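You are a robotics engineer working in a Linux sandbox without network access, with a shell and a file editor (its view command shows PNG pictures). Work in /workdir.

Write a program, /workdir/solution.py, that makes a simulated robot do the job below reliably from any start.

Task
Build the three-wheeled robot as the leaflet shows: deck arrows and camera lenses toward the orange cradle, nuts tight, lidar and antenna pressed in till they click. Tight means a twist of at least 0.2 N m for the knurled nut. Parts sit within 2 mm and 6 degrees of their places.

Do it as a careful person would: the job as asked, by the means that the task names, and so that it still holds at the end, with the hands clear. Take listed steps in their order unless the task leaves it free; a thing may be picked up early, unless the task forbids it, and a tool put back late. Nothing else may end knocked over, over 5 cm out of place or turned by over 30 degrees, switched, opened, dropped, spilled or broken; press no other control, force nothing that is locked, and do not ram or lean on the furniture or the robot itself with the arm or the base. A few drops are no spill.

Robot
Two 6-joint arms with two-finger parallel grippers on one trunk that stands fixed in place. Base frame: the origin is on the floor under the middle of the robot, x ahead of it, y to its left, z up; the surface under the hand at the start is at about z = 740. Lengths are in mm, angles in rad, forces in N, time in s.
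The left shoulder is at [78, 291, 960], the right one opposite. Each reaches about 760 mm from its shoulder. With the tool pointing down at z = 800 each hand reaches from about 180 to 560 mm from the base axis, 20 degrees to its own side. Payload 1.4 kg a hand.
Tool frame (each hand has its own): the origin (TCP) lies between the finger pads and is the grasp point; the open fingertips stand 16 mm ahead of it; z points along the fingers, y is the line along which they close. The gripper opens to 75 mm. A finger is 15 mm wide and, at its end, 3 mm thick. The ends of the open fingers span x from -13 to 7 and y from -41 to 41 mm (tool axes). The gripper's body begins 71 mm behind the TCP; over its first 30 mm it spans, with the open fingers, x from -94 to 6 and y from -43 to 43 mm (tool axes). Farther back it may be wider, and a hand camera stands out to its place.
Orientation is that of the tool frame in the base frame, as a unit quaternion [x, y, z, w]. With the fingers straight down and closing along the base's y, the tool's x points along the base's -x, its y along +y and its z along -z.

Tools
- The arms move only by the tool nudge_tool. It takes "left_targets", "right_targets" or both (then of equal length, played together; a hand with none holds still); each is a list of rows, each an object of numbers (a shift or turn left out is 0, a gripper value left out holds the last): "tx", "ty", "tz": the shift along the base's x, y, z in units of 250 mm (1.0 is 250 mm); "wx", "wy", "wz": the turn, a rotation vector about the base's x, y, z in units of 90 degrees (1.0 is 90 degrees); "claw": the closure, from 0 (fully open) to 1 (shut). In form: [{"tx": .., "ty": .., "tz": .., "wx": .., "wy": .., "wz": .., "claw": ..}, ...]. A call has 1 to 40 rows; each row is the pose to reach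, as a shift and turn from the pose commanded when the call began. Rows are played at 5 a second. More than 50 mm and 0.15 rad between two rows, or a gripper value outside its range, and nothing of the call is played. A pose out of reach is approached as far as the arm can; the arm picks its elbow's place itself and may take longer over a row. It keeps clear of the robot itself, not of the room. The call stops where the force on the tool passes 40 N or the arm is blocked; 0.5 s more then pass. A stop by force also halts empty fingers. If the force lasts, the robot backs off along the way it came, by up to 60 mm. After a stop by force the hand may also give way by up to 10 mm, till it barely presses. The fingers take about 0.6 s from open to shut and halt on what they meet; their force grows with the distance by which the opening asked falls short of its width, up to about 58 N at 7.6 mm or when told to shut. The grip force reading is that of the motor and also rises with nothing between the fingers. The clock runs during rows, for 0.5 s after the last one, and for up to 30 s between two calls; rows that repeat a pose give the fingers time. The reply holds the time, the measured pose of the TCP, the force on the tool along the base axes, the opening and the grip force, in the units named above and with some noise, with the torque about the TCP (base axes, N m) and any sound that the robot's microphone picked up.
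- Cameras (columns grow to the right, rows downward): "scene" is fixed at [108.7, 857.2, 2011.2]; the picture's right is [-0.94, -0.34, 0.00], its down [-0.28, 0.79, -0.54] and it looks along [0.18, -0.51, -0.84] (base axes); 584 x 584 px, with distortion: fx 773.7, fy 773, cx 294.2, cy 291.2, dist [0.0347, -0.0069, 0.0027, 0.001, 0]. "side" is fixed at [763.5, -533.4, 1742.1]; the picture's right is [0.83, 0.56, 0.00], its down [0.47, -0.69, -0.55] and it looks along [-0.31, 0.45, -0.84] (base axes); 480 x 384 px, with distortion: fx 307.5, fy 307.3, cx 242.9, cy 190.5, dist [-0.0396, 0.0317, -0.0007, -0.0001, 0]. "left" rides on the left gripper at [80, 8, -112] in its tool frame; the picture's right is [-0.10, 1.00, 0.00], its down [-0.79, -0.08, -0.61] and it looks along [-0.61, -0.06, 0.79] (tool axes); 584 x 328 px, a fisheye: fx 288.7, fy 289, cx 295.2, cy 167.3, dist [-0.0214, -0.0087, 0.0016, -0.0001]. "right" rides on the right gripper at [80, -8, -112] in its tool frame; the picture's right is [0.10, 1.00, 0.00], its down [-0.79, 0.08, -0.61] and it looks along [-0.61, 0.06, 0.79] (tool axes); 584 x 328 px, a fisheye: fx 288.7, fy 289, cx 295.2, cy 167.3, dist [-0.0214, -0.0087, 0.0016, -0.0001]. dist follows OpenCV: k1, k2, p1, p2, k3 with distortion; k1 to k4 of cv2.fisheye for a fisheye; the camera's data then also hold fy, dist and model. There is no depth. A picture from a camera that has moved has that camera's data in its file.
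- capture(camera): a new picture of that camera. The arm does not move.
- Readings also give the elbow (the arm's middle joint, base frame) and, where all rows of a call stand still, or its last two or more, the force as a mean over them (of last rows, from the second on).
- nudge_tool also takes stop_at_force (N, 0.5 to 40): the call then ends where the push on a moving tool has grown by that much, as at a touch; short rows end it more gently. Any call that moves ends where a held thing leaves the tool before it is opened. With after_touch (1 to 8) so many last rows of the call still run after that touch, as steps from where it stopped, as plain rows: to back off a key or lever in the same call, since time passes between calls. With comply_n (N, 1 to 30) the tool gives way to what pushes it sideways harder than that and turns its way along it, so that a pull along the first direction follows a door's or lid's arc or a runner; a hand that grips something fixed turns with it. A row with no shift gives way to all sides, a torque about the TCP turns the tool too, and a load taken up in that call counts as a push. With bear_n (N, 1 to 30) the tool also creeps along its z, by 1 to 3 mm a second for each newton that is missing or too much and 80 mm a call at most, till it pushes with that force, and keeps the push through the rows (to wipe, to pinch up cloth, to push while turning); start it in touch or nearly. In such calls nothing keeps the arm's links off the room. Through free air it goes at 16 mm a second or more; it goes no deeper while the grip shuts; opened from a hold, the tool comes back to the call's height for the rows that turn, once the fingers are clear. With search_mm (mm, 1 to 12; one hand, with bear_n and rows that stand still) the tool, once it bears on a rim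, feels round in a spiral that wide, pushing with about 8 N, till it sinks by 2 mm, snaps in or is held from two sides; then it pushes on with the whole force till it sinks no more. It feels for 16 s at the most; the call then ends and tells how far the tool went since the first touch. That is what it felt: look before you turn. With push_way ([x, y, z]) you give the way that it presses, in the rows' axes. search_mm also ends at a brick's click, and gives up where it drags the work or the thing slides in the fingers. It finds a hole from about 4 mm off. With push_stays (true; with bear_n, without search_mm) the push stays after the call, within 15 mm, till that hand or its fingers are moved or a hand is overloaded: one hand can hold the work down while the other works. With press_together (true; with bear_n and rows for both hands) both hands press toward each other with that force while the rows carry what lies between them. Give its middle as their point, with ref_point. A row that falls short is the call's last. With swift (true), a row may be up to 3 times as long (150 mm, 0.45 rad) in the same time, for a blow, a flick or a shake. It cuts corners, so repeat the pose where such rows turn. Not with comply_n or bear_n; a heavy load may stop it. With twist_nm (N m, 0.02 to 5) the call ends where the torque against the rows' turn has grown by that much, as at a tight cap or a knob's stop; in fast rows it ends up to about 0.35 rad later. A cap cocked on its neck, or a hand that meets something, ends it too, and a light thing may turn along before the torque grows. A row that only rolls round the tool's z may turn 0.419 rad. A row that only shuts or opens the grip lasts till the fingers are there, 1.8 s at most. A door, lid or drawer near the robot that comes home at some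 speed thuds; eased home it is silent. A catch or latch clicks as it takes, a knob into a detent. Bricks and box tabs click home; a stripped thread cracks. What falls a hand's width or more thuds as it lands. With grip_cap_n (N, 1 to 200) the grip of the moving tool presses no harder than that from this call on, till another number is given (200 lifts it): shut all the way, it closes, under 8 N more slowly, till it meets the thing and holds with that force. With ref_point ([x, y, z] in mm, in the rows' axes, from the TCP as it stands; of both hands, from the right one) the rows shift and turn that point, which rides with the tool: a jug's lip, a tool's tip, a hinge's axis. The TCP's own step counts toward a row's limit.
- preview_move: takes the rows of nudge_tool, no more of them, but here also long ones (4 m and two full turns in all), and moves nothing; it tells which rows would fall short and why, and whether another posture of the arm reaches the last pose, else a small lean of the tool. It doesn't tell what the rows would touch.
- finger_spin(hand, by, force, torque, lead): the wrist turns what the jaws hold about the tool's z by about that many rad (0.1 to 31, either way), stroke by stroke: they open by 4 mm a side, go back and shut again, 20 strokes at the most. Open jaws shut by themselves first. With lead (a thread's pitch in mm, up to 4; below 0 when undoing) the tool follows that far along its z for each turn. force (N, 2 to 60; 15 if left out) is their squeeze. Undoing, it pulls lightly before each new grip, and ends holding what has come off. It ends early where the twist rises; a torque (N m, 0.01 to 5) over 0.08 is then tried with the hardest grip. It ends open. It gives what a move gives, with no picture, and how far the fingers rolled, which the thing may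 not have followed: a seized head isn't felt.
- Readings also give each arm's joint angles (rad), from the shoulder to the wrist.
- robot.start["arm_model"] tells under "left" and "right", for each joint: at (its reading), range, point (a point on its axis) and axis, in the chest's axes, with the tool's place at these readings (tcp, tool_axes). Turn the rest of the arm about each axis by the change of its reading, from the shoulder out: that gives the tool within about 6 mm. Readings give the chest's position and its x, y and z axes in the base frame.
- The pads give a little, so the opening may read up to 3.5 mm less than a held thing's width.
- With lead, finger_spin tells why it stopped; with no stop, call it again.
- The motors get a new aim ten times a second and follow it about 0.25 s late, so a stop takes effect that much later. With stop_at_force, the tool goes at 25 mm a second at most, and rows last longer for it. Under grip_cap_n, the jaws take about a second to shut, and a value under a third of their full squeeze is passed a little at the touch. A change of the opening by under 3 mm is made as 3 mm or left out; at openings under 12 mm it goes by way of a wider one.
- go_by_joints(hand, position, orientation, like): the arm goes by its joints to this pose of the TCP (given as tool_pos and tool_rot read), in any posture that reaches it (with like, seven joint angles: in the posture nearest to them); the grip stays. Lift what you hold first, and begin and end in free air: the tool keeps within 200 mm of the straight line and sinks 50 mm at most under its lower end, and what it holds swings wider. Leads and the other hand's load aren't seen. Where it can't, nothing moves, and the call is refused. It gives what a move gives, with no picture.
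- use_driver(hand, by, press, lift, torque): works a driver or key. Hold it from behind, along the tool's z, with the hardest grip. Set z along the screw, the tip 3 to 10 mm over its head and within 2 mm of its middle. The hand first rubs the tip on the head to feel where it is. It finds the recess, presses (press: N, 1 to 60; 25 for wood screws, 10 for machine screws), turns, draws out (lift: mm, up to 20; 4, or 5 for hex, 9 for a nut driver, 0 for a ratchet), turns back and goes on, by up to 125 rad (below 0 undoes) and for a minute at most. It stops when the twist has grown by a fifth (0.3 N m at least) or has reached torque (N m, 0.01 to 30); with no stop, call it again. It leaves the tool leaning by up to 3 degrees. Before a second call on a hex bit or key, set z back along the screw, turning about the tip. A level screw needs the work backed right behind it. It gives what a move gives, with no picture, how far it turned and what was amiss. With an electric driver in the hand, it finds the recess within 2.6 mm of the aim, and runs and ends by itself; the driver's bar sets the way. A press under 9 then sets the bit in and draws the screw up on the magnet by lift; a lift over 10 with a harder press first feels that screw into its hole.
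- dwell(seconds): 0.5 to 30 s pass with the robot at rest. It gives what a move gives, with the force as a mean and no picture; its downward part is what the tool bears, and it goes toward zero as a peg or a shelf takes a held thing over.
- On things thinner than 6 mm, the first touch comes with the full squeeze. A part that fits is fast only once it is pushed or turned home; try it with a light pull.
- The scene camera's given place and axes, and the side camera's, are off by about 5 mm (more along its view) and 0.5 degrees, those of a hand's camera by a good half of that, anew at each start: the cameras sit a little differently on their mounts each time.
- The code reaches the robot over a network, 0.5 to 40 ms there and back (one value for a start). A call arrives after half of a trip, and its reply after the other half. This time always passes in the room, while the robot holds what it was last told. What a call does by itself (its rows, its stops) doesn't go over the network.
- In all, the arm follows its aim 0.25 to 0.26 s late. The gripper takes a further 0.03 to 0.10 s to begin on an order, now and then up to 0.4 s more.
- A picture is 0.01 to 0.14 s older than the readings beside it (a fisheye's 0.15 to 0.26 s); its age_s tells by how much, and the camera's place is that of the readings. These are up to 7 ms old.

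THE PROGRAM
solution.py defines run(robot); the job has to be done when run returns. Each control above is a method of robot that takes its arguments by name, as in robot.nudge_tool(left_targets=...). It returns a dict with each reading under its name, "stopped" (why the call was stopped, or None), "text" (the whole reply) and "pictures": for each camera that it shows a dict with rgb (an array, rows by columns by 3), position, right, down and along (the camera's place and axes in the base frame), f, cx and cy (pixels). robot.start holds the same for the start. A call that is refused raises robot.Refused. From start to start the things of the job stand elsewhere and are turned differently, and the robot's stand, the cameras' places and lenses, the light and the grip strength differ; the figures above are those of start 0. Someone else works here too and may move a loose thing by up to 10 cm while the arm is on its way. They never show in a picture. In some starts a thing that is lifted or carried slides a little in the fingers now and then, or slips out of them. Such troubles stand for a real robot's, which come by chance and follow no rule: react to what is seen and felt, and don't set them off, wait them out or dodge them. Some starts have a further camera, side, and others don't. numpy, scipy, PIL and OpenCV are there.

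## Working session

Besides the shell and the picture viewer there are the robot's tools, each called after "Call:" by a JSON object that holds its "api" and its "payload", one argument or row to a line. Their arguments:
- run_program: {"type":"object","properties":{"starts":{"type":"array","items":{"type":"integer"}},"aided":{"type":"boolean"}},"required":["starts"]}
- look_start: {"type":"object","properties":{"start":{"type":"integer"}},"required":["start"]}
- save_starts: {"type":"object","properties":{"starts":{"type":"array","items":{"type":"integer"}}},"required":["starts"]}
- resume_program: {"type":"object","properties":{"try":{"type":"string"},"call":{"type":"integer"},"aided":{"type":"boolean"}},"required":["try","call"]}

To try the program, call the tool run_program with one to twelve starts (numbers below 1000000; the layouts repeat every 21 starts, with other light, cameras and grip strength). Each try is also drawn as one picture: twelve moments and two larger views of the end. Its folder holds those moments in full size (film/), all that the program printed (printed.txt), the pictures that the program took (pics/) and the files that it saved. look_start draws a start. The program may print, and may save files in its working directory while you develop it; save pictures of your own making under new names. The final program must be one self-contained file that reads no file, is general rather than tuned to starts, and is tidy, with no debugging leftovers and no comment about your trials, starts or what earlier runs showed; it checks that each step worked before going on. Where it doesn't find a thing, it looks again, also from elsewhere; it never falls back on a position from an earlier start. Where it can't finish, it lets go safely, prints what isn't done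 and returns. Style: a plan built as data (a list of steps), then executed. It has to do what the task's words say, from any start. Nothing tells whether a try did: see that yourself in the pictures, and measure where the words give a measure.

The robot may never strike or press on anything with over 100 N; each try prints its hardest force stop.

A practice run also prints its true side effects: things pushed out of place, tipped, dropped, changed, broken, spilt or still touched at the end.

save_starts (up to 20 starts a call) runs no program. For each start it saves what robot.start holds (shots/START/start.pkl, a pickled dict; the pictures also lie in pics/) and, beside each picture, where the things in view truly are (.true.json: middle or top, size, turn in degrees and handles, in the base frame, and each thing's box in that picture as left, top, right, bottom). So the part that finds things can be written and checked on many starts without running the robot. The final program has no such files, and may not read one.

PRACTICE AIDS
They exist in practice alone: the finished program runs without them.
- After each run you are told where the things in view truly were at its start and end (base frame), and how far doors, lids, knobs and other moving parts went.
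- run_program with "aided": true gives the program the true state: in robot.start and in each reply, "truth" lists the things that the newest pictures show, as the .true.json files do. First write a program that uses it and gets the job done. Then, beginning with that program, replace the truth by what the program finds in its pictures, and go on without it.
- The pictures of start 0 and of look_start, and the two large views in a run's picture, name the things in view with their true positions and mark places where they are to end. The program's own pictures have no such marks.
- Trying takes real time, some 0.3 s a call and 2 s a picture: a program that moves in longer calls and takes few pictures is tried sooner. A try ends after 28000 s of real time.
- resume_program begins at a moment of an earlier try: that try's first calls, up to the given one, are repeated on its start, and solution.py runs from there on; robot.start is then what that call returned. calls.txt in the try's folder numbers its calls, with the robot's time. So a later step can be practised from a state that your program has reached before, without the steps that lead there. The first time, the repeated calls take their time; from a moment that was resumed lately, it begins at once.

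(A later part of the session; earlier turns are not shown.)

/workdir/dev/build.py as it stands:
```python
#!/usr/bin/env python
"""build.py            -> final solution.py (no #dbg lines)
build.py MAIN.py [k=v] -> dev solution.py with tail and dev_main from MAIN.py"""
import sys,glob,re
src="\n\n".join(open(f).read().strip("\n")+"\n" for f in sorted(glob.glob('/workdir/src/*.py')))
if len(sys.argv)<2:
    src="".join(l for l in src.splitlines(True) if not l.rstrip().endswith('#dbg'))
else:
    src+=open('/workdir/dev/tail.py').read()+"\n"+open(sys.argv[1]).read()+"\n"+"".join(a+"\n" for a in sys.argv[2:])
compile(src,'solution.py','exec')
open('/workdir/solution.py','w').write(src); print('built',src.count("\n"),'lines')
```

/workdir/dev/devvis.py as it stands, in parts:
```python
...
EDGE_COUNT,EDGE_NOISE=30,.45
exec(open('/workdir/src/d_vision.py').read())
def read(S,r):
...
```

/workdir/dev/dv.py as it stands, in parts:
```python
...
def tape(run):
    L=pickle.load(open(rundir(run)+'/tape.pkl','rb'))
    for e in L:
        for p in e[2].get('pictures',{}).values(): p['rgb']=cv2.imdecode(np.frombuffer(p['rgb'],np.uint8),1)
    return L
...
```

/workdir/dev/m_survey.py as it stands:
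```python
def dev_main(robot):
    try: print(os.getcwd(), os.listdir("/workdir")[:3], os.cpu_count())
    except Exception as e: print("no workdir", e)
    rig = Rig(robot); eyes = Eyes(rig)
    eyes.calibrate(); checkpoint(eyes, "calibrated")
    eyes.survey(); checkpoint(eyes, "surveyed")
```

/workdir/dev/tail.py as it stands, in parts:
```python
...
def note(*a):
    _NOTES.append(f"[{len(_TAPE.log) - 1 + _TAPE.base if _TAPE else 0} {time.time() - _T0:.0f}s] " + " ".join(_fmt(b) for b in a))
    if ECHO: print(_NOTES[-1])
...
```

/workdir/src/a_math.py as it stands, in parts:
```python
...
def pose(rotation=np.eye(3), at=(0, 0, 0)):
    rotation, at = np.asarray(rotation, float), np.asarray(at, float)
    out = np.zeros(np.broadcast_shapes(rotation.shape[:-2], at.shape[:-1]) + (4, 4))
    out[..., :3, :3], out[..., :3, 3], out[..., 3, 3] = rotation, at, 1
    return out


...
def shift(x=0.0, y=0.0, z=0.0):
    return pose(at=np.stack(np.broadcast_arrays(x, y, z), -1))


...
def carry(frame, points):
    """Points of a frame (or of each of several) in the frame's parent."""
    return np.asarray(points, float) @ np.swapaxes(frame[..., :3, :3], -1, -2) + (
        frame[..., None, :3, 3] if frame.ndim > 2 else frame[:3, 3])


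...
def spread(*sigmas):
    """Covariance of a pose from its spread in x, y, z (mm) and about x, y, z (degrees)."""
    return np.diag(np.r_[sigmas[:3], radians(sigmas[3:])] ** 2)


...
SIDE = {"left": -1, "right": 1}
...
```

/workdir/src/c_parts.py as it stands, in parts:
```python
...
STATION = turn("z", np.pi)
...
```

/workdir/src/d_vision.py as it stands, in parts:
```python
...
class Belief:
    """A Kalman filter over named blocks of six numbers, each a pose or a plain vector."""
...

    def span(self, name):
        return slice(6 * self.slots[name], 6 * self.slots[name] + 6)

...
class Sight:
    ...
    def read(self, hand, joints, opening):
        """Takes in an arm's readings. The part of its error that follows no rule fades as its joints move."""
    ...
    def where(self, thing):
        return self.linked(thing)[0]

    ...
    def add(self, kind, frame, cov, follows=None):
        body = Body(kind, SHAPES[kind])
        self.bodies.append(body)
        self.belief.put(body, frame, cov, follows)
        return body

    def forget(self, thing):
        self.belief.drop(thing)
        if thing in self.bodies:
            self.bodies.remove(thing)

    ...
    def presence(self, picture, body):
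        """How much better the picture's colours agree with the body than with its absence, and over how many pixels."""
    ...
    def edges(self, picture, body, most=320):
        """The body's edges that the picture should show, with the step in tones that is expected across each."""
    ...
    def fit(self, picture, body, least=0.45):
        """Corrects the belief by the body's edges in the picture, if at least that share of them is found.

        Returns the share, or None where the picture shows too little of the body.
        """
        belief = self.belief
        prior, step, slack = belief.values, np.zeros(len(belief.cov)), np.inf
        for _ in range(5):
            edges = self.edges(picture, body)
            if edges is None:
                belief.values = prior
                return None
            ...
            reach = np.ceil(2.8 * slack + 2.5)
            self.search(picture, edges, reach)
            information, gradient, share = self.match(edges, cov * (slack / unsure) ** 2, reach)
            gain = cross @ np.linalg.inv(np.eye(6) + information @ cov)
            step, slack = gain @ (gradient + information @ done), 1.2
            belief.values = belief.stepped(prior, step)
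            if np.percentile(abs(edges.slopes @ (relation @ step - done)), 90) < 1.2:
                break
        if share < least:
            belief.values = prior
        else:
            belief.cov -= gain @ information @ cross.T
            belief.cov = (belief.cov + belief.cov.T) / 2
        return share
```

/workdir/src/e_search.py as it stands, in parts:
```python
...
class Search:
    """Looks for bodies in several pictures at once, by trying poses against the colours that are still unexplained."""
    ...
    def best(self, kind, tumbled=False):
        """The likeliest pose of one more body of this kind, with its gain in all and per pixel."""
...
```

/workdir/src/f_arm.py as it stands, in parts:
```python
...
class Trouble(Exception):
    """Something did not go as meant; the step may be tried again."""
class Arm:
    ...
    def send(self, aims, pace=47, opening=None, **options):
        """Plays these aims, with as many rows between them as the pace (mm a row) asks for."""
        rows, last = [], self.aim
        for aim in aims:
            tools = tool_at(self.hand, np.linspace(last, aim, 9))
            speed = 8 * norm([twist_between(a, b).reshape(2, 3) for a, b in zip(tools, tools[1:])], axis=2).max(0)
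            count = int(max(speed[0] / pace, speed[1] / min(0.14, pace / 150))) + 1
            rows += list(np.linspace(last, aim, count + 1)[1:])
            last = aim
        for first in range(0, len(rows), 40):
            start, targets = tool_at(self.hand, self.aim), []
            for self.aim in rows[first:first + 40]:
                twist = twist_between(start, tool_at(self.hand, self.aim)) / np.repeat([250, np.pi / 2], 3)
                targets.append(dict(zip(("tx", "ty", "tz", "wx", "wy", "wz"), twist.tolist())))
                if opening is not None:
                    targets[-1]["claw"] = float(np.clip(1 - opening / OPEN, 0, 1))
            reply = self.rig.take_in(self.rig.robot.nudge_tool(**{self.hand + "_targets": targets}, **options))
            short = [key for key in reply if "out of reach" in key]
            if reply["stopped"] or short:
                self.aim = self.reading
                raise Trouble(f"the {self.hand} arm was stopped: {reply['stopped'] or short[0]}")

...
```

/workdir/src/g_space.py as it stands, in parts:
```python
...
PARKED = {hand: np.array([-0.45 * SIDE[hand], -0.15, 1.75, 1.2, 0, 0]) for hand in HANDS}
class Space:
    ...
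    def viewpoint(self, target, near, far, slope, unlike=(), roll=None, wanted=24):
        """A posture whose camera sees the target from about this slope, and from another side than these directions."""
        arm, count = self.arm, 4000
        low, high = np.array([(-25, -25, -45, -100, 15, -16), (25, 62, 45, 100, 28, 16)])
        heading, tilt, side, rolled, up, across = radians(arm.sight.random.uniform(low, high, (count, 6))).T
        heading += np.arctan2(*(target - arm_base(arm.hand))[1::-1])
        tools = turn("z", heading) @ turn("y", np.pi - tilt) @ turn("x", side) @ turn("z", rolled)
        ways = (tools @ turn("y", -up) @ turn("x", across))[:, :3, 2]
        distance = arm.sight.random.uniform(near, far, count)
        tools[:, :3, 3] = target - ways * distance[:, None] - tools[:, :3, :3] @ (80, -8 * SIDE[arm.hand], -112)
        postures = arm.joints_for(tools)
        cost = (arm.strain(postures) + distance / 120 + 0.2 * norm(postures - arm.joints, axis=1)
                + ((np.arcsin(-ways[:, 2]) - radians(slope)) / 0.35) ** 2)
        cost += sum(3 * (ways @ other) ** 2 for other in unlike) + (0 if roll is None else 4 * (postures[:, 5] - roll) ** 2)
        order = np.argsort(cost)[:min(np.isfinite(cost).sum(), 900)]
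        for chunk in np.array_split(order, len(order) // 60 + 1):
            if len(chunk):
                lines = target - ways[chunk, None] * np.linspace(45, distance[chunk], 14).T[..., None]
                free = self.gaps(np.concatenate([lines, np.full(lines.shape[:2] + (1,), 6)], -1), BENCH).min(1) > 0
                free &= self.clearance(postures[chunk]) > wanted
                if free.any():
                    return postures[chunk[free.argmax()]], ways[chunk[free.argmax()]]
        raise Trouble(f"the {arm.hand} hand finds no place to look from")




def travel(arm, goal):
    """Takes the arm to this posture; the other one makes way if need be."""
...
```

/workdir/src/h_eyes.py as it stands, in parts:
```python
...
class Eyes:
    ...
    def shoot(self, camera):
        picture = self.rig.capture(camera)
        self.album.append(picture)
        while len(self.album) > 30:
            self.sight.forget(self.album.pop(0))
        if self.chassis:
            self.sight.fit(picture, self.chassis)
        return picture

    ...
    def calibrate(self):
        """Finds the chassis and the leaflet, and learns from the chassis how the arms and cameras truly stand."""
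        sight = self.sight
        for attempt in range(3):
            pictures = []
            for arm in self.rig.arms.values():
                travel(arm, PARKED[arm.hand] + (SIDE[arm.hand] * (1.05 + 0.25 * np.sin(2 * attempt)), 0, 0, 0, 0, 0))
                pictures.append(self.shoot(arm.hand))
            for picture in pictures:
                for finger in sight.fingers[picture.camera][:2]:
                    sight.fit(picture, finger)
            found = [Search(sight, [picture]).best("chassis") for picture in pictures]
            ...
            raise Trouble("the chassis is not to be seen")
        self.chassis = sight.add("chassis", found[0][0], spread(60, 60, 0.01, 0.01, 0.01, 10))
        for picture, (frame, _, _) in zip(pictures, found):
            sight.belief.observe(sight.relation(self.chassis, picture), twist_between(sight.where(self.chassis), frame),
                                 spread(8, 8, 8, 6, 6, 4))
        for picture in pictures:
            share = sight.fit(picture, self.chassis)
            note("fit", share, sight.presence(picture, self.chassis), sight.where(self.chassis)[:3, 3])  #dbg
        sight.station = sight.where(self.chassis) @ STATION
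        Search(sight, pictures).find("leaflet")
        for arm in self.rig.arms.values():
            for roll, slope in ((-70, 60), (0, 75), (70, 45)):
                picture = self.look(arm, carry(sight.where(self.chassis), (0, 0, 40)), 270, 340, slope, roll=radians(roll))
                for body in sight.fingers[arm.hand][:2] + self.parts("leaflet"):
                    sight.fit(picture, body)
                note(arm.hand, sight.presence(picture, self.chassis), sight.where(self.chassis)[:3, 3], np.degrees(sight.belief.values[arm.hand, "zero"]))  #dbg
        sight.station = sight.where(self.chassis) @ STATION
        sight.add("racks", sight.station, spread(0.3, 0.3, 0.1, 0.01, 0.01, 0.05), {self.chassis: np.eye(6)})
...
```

```bash
cd /workdir; cat > tmp/c3.py <<'E'
exec(open('/workdir/dev/dv.py').read())
L=tape('10_2')
for i,(n,kw,r,dt) in enumerate(L[:18]):
    if n=='capture':
        h=kw['camera']; p=r['pictures'][h]; print(i,n,round(dt,2),[k for k in r if k not in('pictures',)],r.get('t'),p.get('age_s'), np.array(p['position'])-carry(pose(Rotation.from_quat(last[h+'_tool_rot']).as_matrix(),last[h+'_tool_pos']),(80,-8*SIDE[h],-112)))
    else: last=r; print(i,n,round(dt,2),r.get('t'),[len(v) for v in kw.values()])
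print(L[2][2]['text'])
E
python tmp/c3.py
```

```text
0 start 0 0.0 []
1 nudge_tool 0.81 2.0 [7]
2 capture 1.37 ['stopped', 'text', 'taken', 'truth'] None 0.197 [ 0.35  1.11 -0.2 ]
3 nudge_tool 0.91 4.3 [8]
4 capture 0.74 ['stopped', 'text', 'taken', 'truth'] None 0.2 [0.97 0.32 0.47]
5 nudge_tool 1.9 9.5 [16]
6 capture 0.83 ['stopped', 'text', 'taken', 'truth'] None 0.191 [0.1  0.43 0.11]
7 nudge_tool 1.13 12.4 [11]
8 capture 0.86 ['stopped', 'text', 'taken', 'truth'] None 0.205 [-0.01  0.84  0.48]
9 nudge_tool 1.51 16.2 [15]
10 capture 0.9 ['stopped', 'text', 'taken', 'truth'] None 0.198 [0.21 0.35 0.2 ]
11 nudge_tool 1.74 20.7 [19]
12 nudge_tool 1.16 23.6 [12]
13 capture 0.85 ['stopped', 'text', 'taken', 'truth'] None 0.204 [ 1.64 -0.06  0.49]
14 nudge_tool 2.36 29.7 [26]
15 capture 0.85 ['stopped', 'text', 'taken', 'truth'] None 0.206 [ 0.93 -0.03  0.08]
16 nudge_tool 1.84 33.7 [16]
17 capture 0.76 ['stopped', 'text', 'taken', 'truth'] None 0.175 [1.5  0.85 0.58]
taken
```

```bash
cd /workdir; python - <<'E'
p='/workdir/src/f_arm.py'; s=open(p).read()
s=s.replace('''            last = aim
        for first''','''            last = aim
        rows += [last] * (3 if pace > 20 else 1)
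        for first''')
open(p,'w').write(s)
p='/workdir/src/h_eyes.py'; s=open(p).read()
a=s.index('        for attempt in range(3):'); b=s.index('        sight.station = sight.where(self.chassis) @ STATION\n        Search')
s=s[:a]+'''        for heading in (1.05, 1.25, 0.85, 1.1):
            pictures = []
            for arm in self.rig.arms.values():
                travel(arm, PARKED[arm.hand] + (SIDE[arm.hand] * heading, 0, 0, 0, 0, 0))
                pictures.append(self.shoot(arm.hand))
            for picture in pictures:
                for finger in sight.fingers[picture.camera][:2]:
                    sight.fit(picture, finger)
            frame, gain, _ = max((Search(sight, [picture]).best("chassis") for picture in pictures), key=lambda found: found[2])
            if gain > 0:
                before = sight.belief.copy()
                chassis = sight.add("chassis", shift(*frame[:3, 3]) @ STATION, spread(35, 35, 0.01, 0.01, 0.01, 8))
                if all(sight.fit(picture, chassis, 0.6) for picture in pictures):
                    self.chassis = chassis
                    break
                sight.forget(chassis)
                sight.belief = before
        else:
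            raise Trouble("the chassis is not to be seen")
'''+s[b:]
s=s.replace('''            self.sight.fit(picture, self.chassis)
''','''            self.sight.fit(picture, self.chassis)
''')
open(p,'w').write(s)
p='/workdir/src/d_vision.py'; s=open(p).read()
s=s.replace('''    def span(self, name):''','''    def copy(self):
        twin = Belief()
        twin.values, twin.slots, twin.cov = dict(self.values), dict(self.slots), self.cov.copy()
        return twin

    def span(self, name):''')
s=s.replace('''        Returns the share, or None where the picture shows too little of the body.''','''        Tells whether it was; None where the picture shows too little of the body.''')
s=s.replace('''        if share < least:
            belief.values = prior
        else:
            belief.cov -= gain @ information @ cross.T
            belief.cov = (belief.cov + belief.cov.T) / 2
        return share
''','''        if not body.kind.startswith("finger"): note("   fit", picture.camera, body.kind, share, len(edges.index), self.presence(picture, body), "moved", relation @ step * np.repeat([1, 57.3], 3), "sd", np.sqrt(np.diag(cov)) * np.repeat([1, 57.3], 3))  #dbg
        if share < least:
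            belief.values = prior
            return False
        belief.cov -= gain @ information @ cross.T
        belief.cov = (belief.cov + belief.cov.T) / 2
        return True
''')
open(p,'w').write(s)
p='/workdir/src/g_space.py'; s=open(p).read()
s=s.replace("(-25, -25, -45, -100, 15, -16), (25, 62, 45, 100, 28, 16)","(-25, -25, -45, -100, 19, -16), (25, 62, 45, 100, 29, 16)")
open(p,'w').write(s)
E
python dev/build.py dev/m_survey.py
```

```text
built 1558 lines
```

Call:
{"api": "run_program", "payload": {
  "starts": [2,10],
  "aided": true
}}

```text
start 2: the program ran to its end; ended at 88 s after 42 calls; force stops 0; side effects: none; picture: runs/011_start2/film.png
truly, at the start (base frame, mm): drive unit middle [418.0, 382.0, 761.0], turned 97.0 degrees; drive unit middle [391.0, 255.0, 771.0], turned 180.0 degrees; drive unit middle [391.0, 170.0, 771.0], turned 180.0 degrees; short spacer middle [387.0, 83.0, 755.0], turned -48.0 degrees; short spacer middle [341.0, -39.0, 755.0], turned -141.0 degrees; short spacer middle [708.0, -329.0, 755.0], turned -174.0 degrees; long spacer middle [335.0, -496.0, 765.0], turned 86.0 degrees; long spacer middle [762.0, -375.0, 765.0], turned 68.0 degrees; long spacer middle [341.0, -166.0, 771.0], turned -147.0 degrees; lower deck middle [555.0, 227.0, 760.0], turned -9.0 degrees; upper deck middle [570.0, -255.0, 761.0], turned -90.0 degrees; robot battery middle [530.0, 408.0, 755.0], turned -180.0 degrees; robot computer middle [727.0, 384.0, 751.0], turned -175.0 degrees; stereo camera middle [428.0, -419.0, 754.0], turned 138.0 degrees; knurled nut middle [411.0, -214.0, 748.0], turned -76.0 degrees; knurled nut middle [692.0, -116.0, 748.0], turned -118.0 degrees
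truly, at the end (base frame, mm): drive unit middle [418.0, 382.0, 761.0], turned 97.0 degrees; drive unit middle [391.0, 255.0, 771.0], turned 180.0 degrees; drive unit middle [391.0, 170.0, 771.0], turned 180.0 degrees; short spacer middle [387.0, 83.0, 755.0], turned -48.0 degrees; short spacer middle [341.0, -39.0, 755.0], turned -141.0 degrees; short spacer middle [708.0, -329.0, 755.0], turned -174.0 degrees; long spacer middle [335.0, -496.0, 765.0], turned 86.0 degrees; long spacer middle [762.0, -375.0, 765.0], turned 68.0 degrees; long spacer middle [341.0, -166.0, 771.0], turned -147.0 degrees; lower deck middle [555.0, 227.0, 760.0], turned -9.0 degrees; upper deck middle [570.0, -255.0, 761.0], turned -90.0 degrees; robot battery middle [530.0, 408.0, 755.0], turned -180.0 degrees; robot computer middle [727.0, 384.0, 751.0], turned -175.0 degrees; stereo camera middle [428.0, -419.0, 754.0], turned 138.0 degrees; knurled nut middle [411.0, -214.0, 748.0], turned -76.0 degrees; knurled nut middle [692.0, -116.0, 748.0], turned -118.0 degrees
/workdir/runs/011_start2 ['src', 'NOTES.md', 'shots'] 2
calls 42 pics 20 real 102s in calls 52s

start 10: the program ran to its end; ended at 55 s after 25 calls; force stops 0; side effects: none; picture: runs/011_start10/film.png
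truly, at the start (base frame, mm): drive unit middle [391.0, 440.0, 771.0], turned 180.0 degrees; drive unit middle [517.0, 462.0, 761.0], turned -23.0 degrees; drive unit middle [465.0, 352.0, 761.0], turned -2.0 degrees; short spacer middle [368.0, 99.0, 755.0], turned -31.0 degrees; short spacer middle [461.0, -267.0, 755.0], turned -93.0 degrees; short spacer middle [457.0, -365.0, 755.0], turned 46.0 degrees; long spacer middle [450.0, -179.0, 765.0], turned 168.0 degrees; long spacer middle [610.0, -255.0, 747.0], turned -25.0 degrees; long spacer middle [350.0, -192.0, 771.0], turned -154.0 degrees; lower deck middle [623.0, 302.0, 760.0], turned -179.0 degrees; upper deck middle [570.0, -155.0, 761.0], turned -90.0 degrees; robot battery middle [778.0, 411.0, 755.0], turned 47.0 degrees; robot computer middle [631.0, 490.0, 751.0], turned -46.0 degrees; stereo camera middle [344.0, -408.0, 754.0], turned 128.0 degrees; knurled nut middle [430.0, -73.0, 748.0], turned -48.0 degrees; knurled nut middle [446.0, -122.0, 748.0], turned -88.0 degrees
truly, at the end (base frame, mm): drive unit middle [391.0, 440.0, 771.0], turned 180.0 degrees; drive unit middle [517.0, 462.0, 761.0], turned -23.0 degrees; drive unit middle [465.0, 352.0, 761.0], turned -2.0 degrees; short spacer middle [368.0, 99.0, 755.0], turned -31.0 degrees; short spacer middle [461.0, -267.0, 755.0], turned -93.0 degrees; short spacer middle [457.0, -365.0, 755.0], turned 46.0 degrees; long spacer middle [450.0, -179.0, 765.0], turned 168.0 degrees; long spacer middle [610.0, -255.0, 747.0], turned -25.0 degrees; long spacer middle [350.0, -192.0, 771.0], turned -154.0 degrees; lower deck middle [623.0, 302.0, 760.0], turned -179.0 degrees; upper deck middle [570.0, -155.0, 761.0], turned -90.0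 degrees; robot battery middle [778.0, 411.0, 755.0], turned 47.0 degrees; robot computer middle [631.0, 490.0, 751.0], turned -46.0 degrees; stereo camera middle [344.0, -408.0, 754.0], turned 128.0 degrees; knurled nut middle [430.0, -73.0, 748.0], turned -48.0 degrees; knurled nut middle [446.0, -122.0, 748.0], turned -88.0 degrees
/workdir/runs/011_start10 ['src', 'NOTES.md', 'shots'] 2
Traceback (most recent call last):
  File "solution.py", line 1545, in run
    try: dev_main(_TAPE)
         ~~~~~~~~^^^^^^^
  File "solution.py", line 1557, in dev_main
    eyes.survey(); checkpoint(eyes, "surveyed")
    ~~~~~~~~~~~^^
  File "solution.py", line 1486, in survey
    pictures = self.album + self.sweep()
                            ~~~~~~~~~~^^
  File "solution.py", line 1481, in sweep
    pictures.append(self.look(arm, target, 300, 460, 60))
                    ~~~~~~~~~^^^^^^^^^^^^^^^^^^^^^^^^^^^
  File "solution.py", line 1436, in look
    travel(arm, posture)
    ~~~~~~^^^^^^^^^^^^^^
  File "solution.py", line 1406, in travel
    return arm.follow(Space.beside(arm).route(goal))
                      ~~~~~~~~~~~~~~~~~~~~~~~^^^^^^
  File "solution.py", line 1367, in route
    raise Trouble(f"the {arm.hand} arm finds no way")
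<run_path>.Trouble: the left arm finds no way

calls 25 pics 11 real 37s in calls 31s
```

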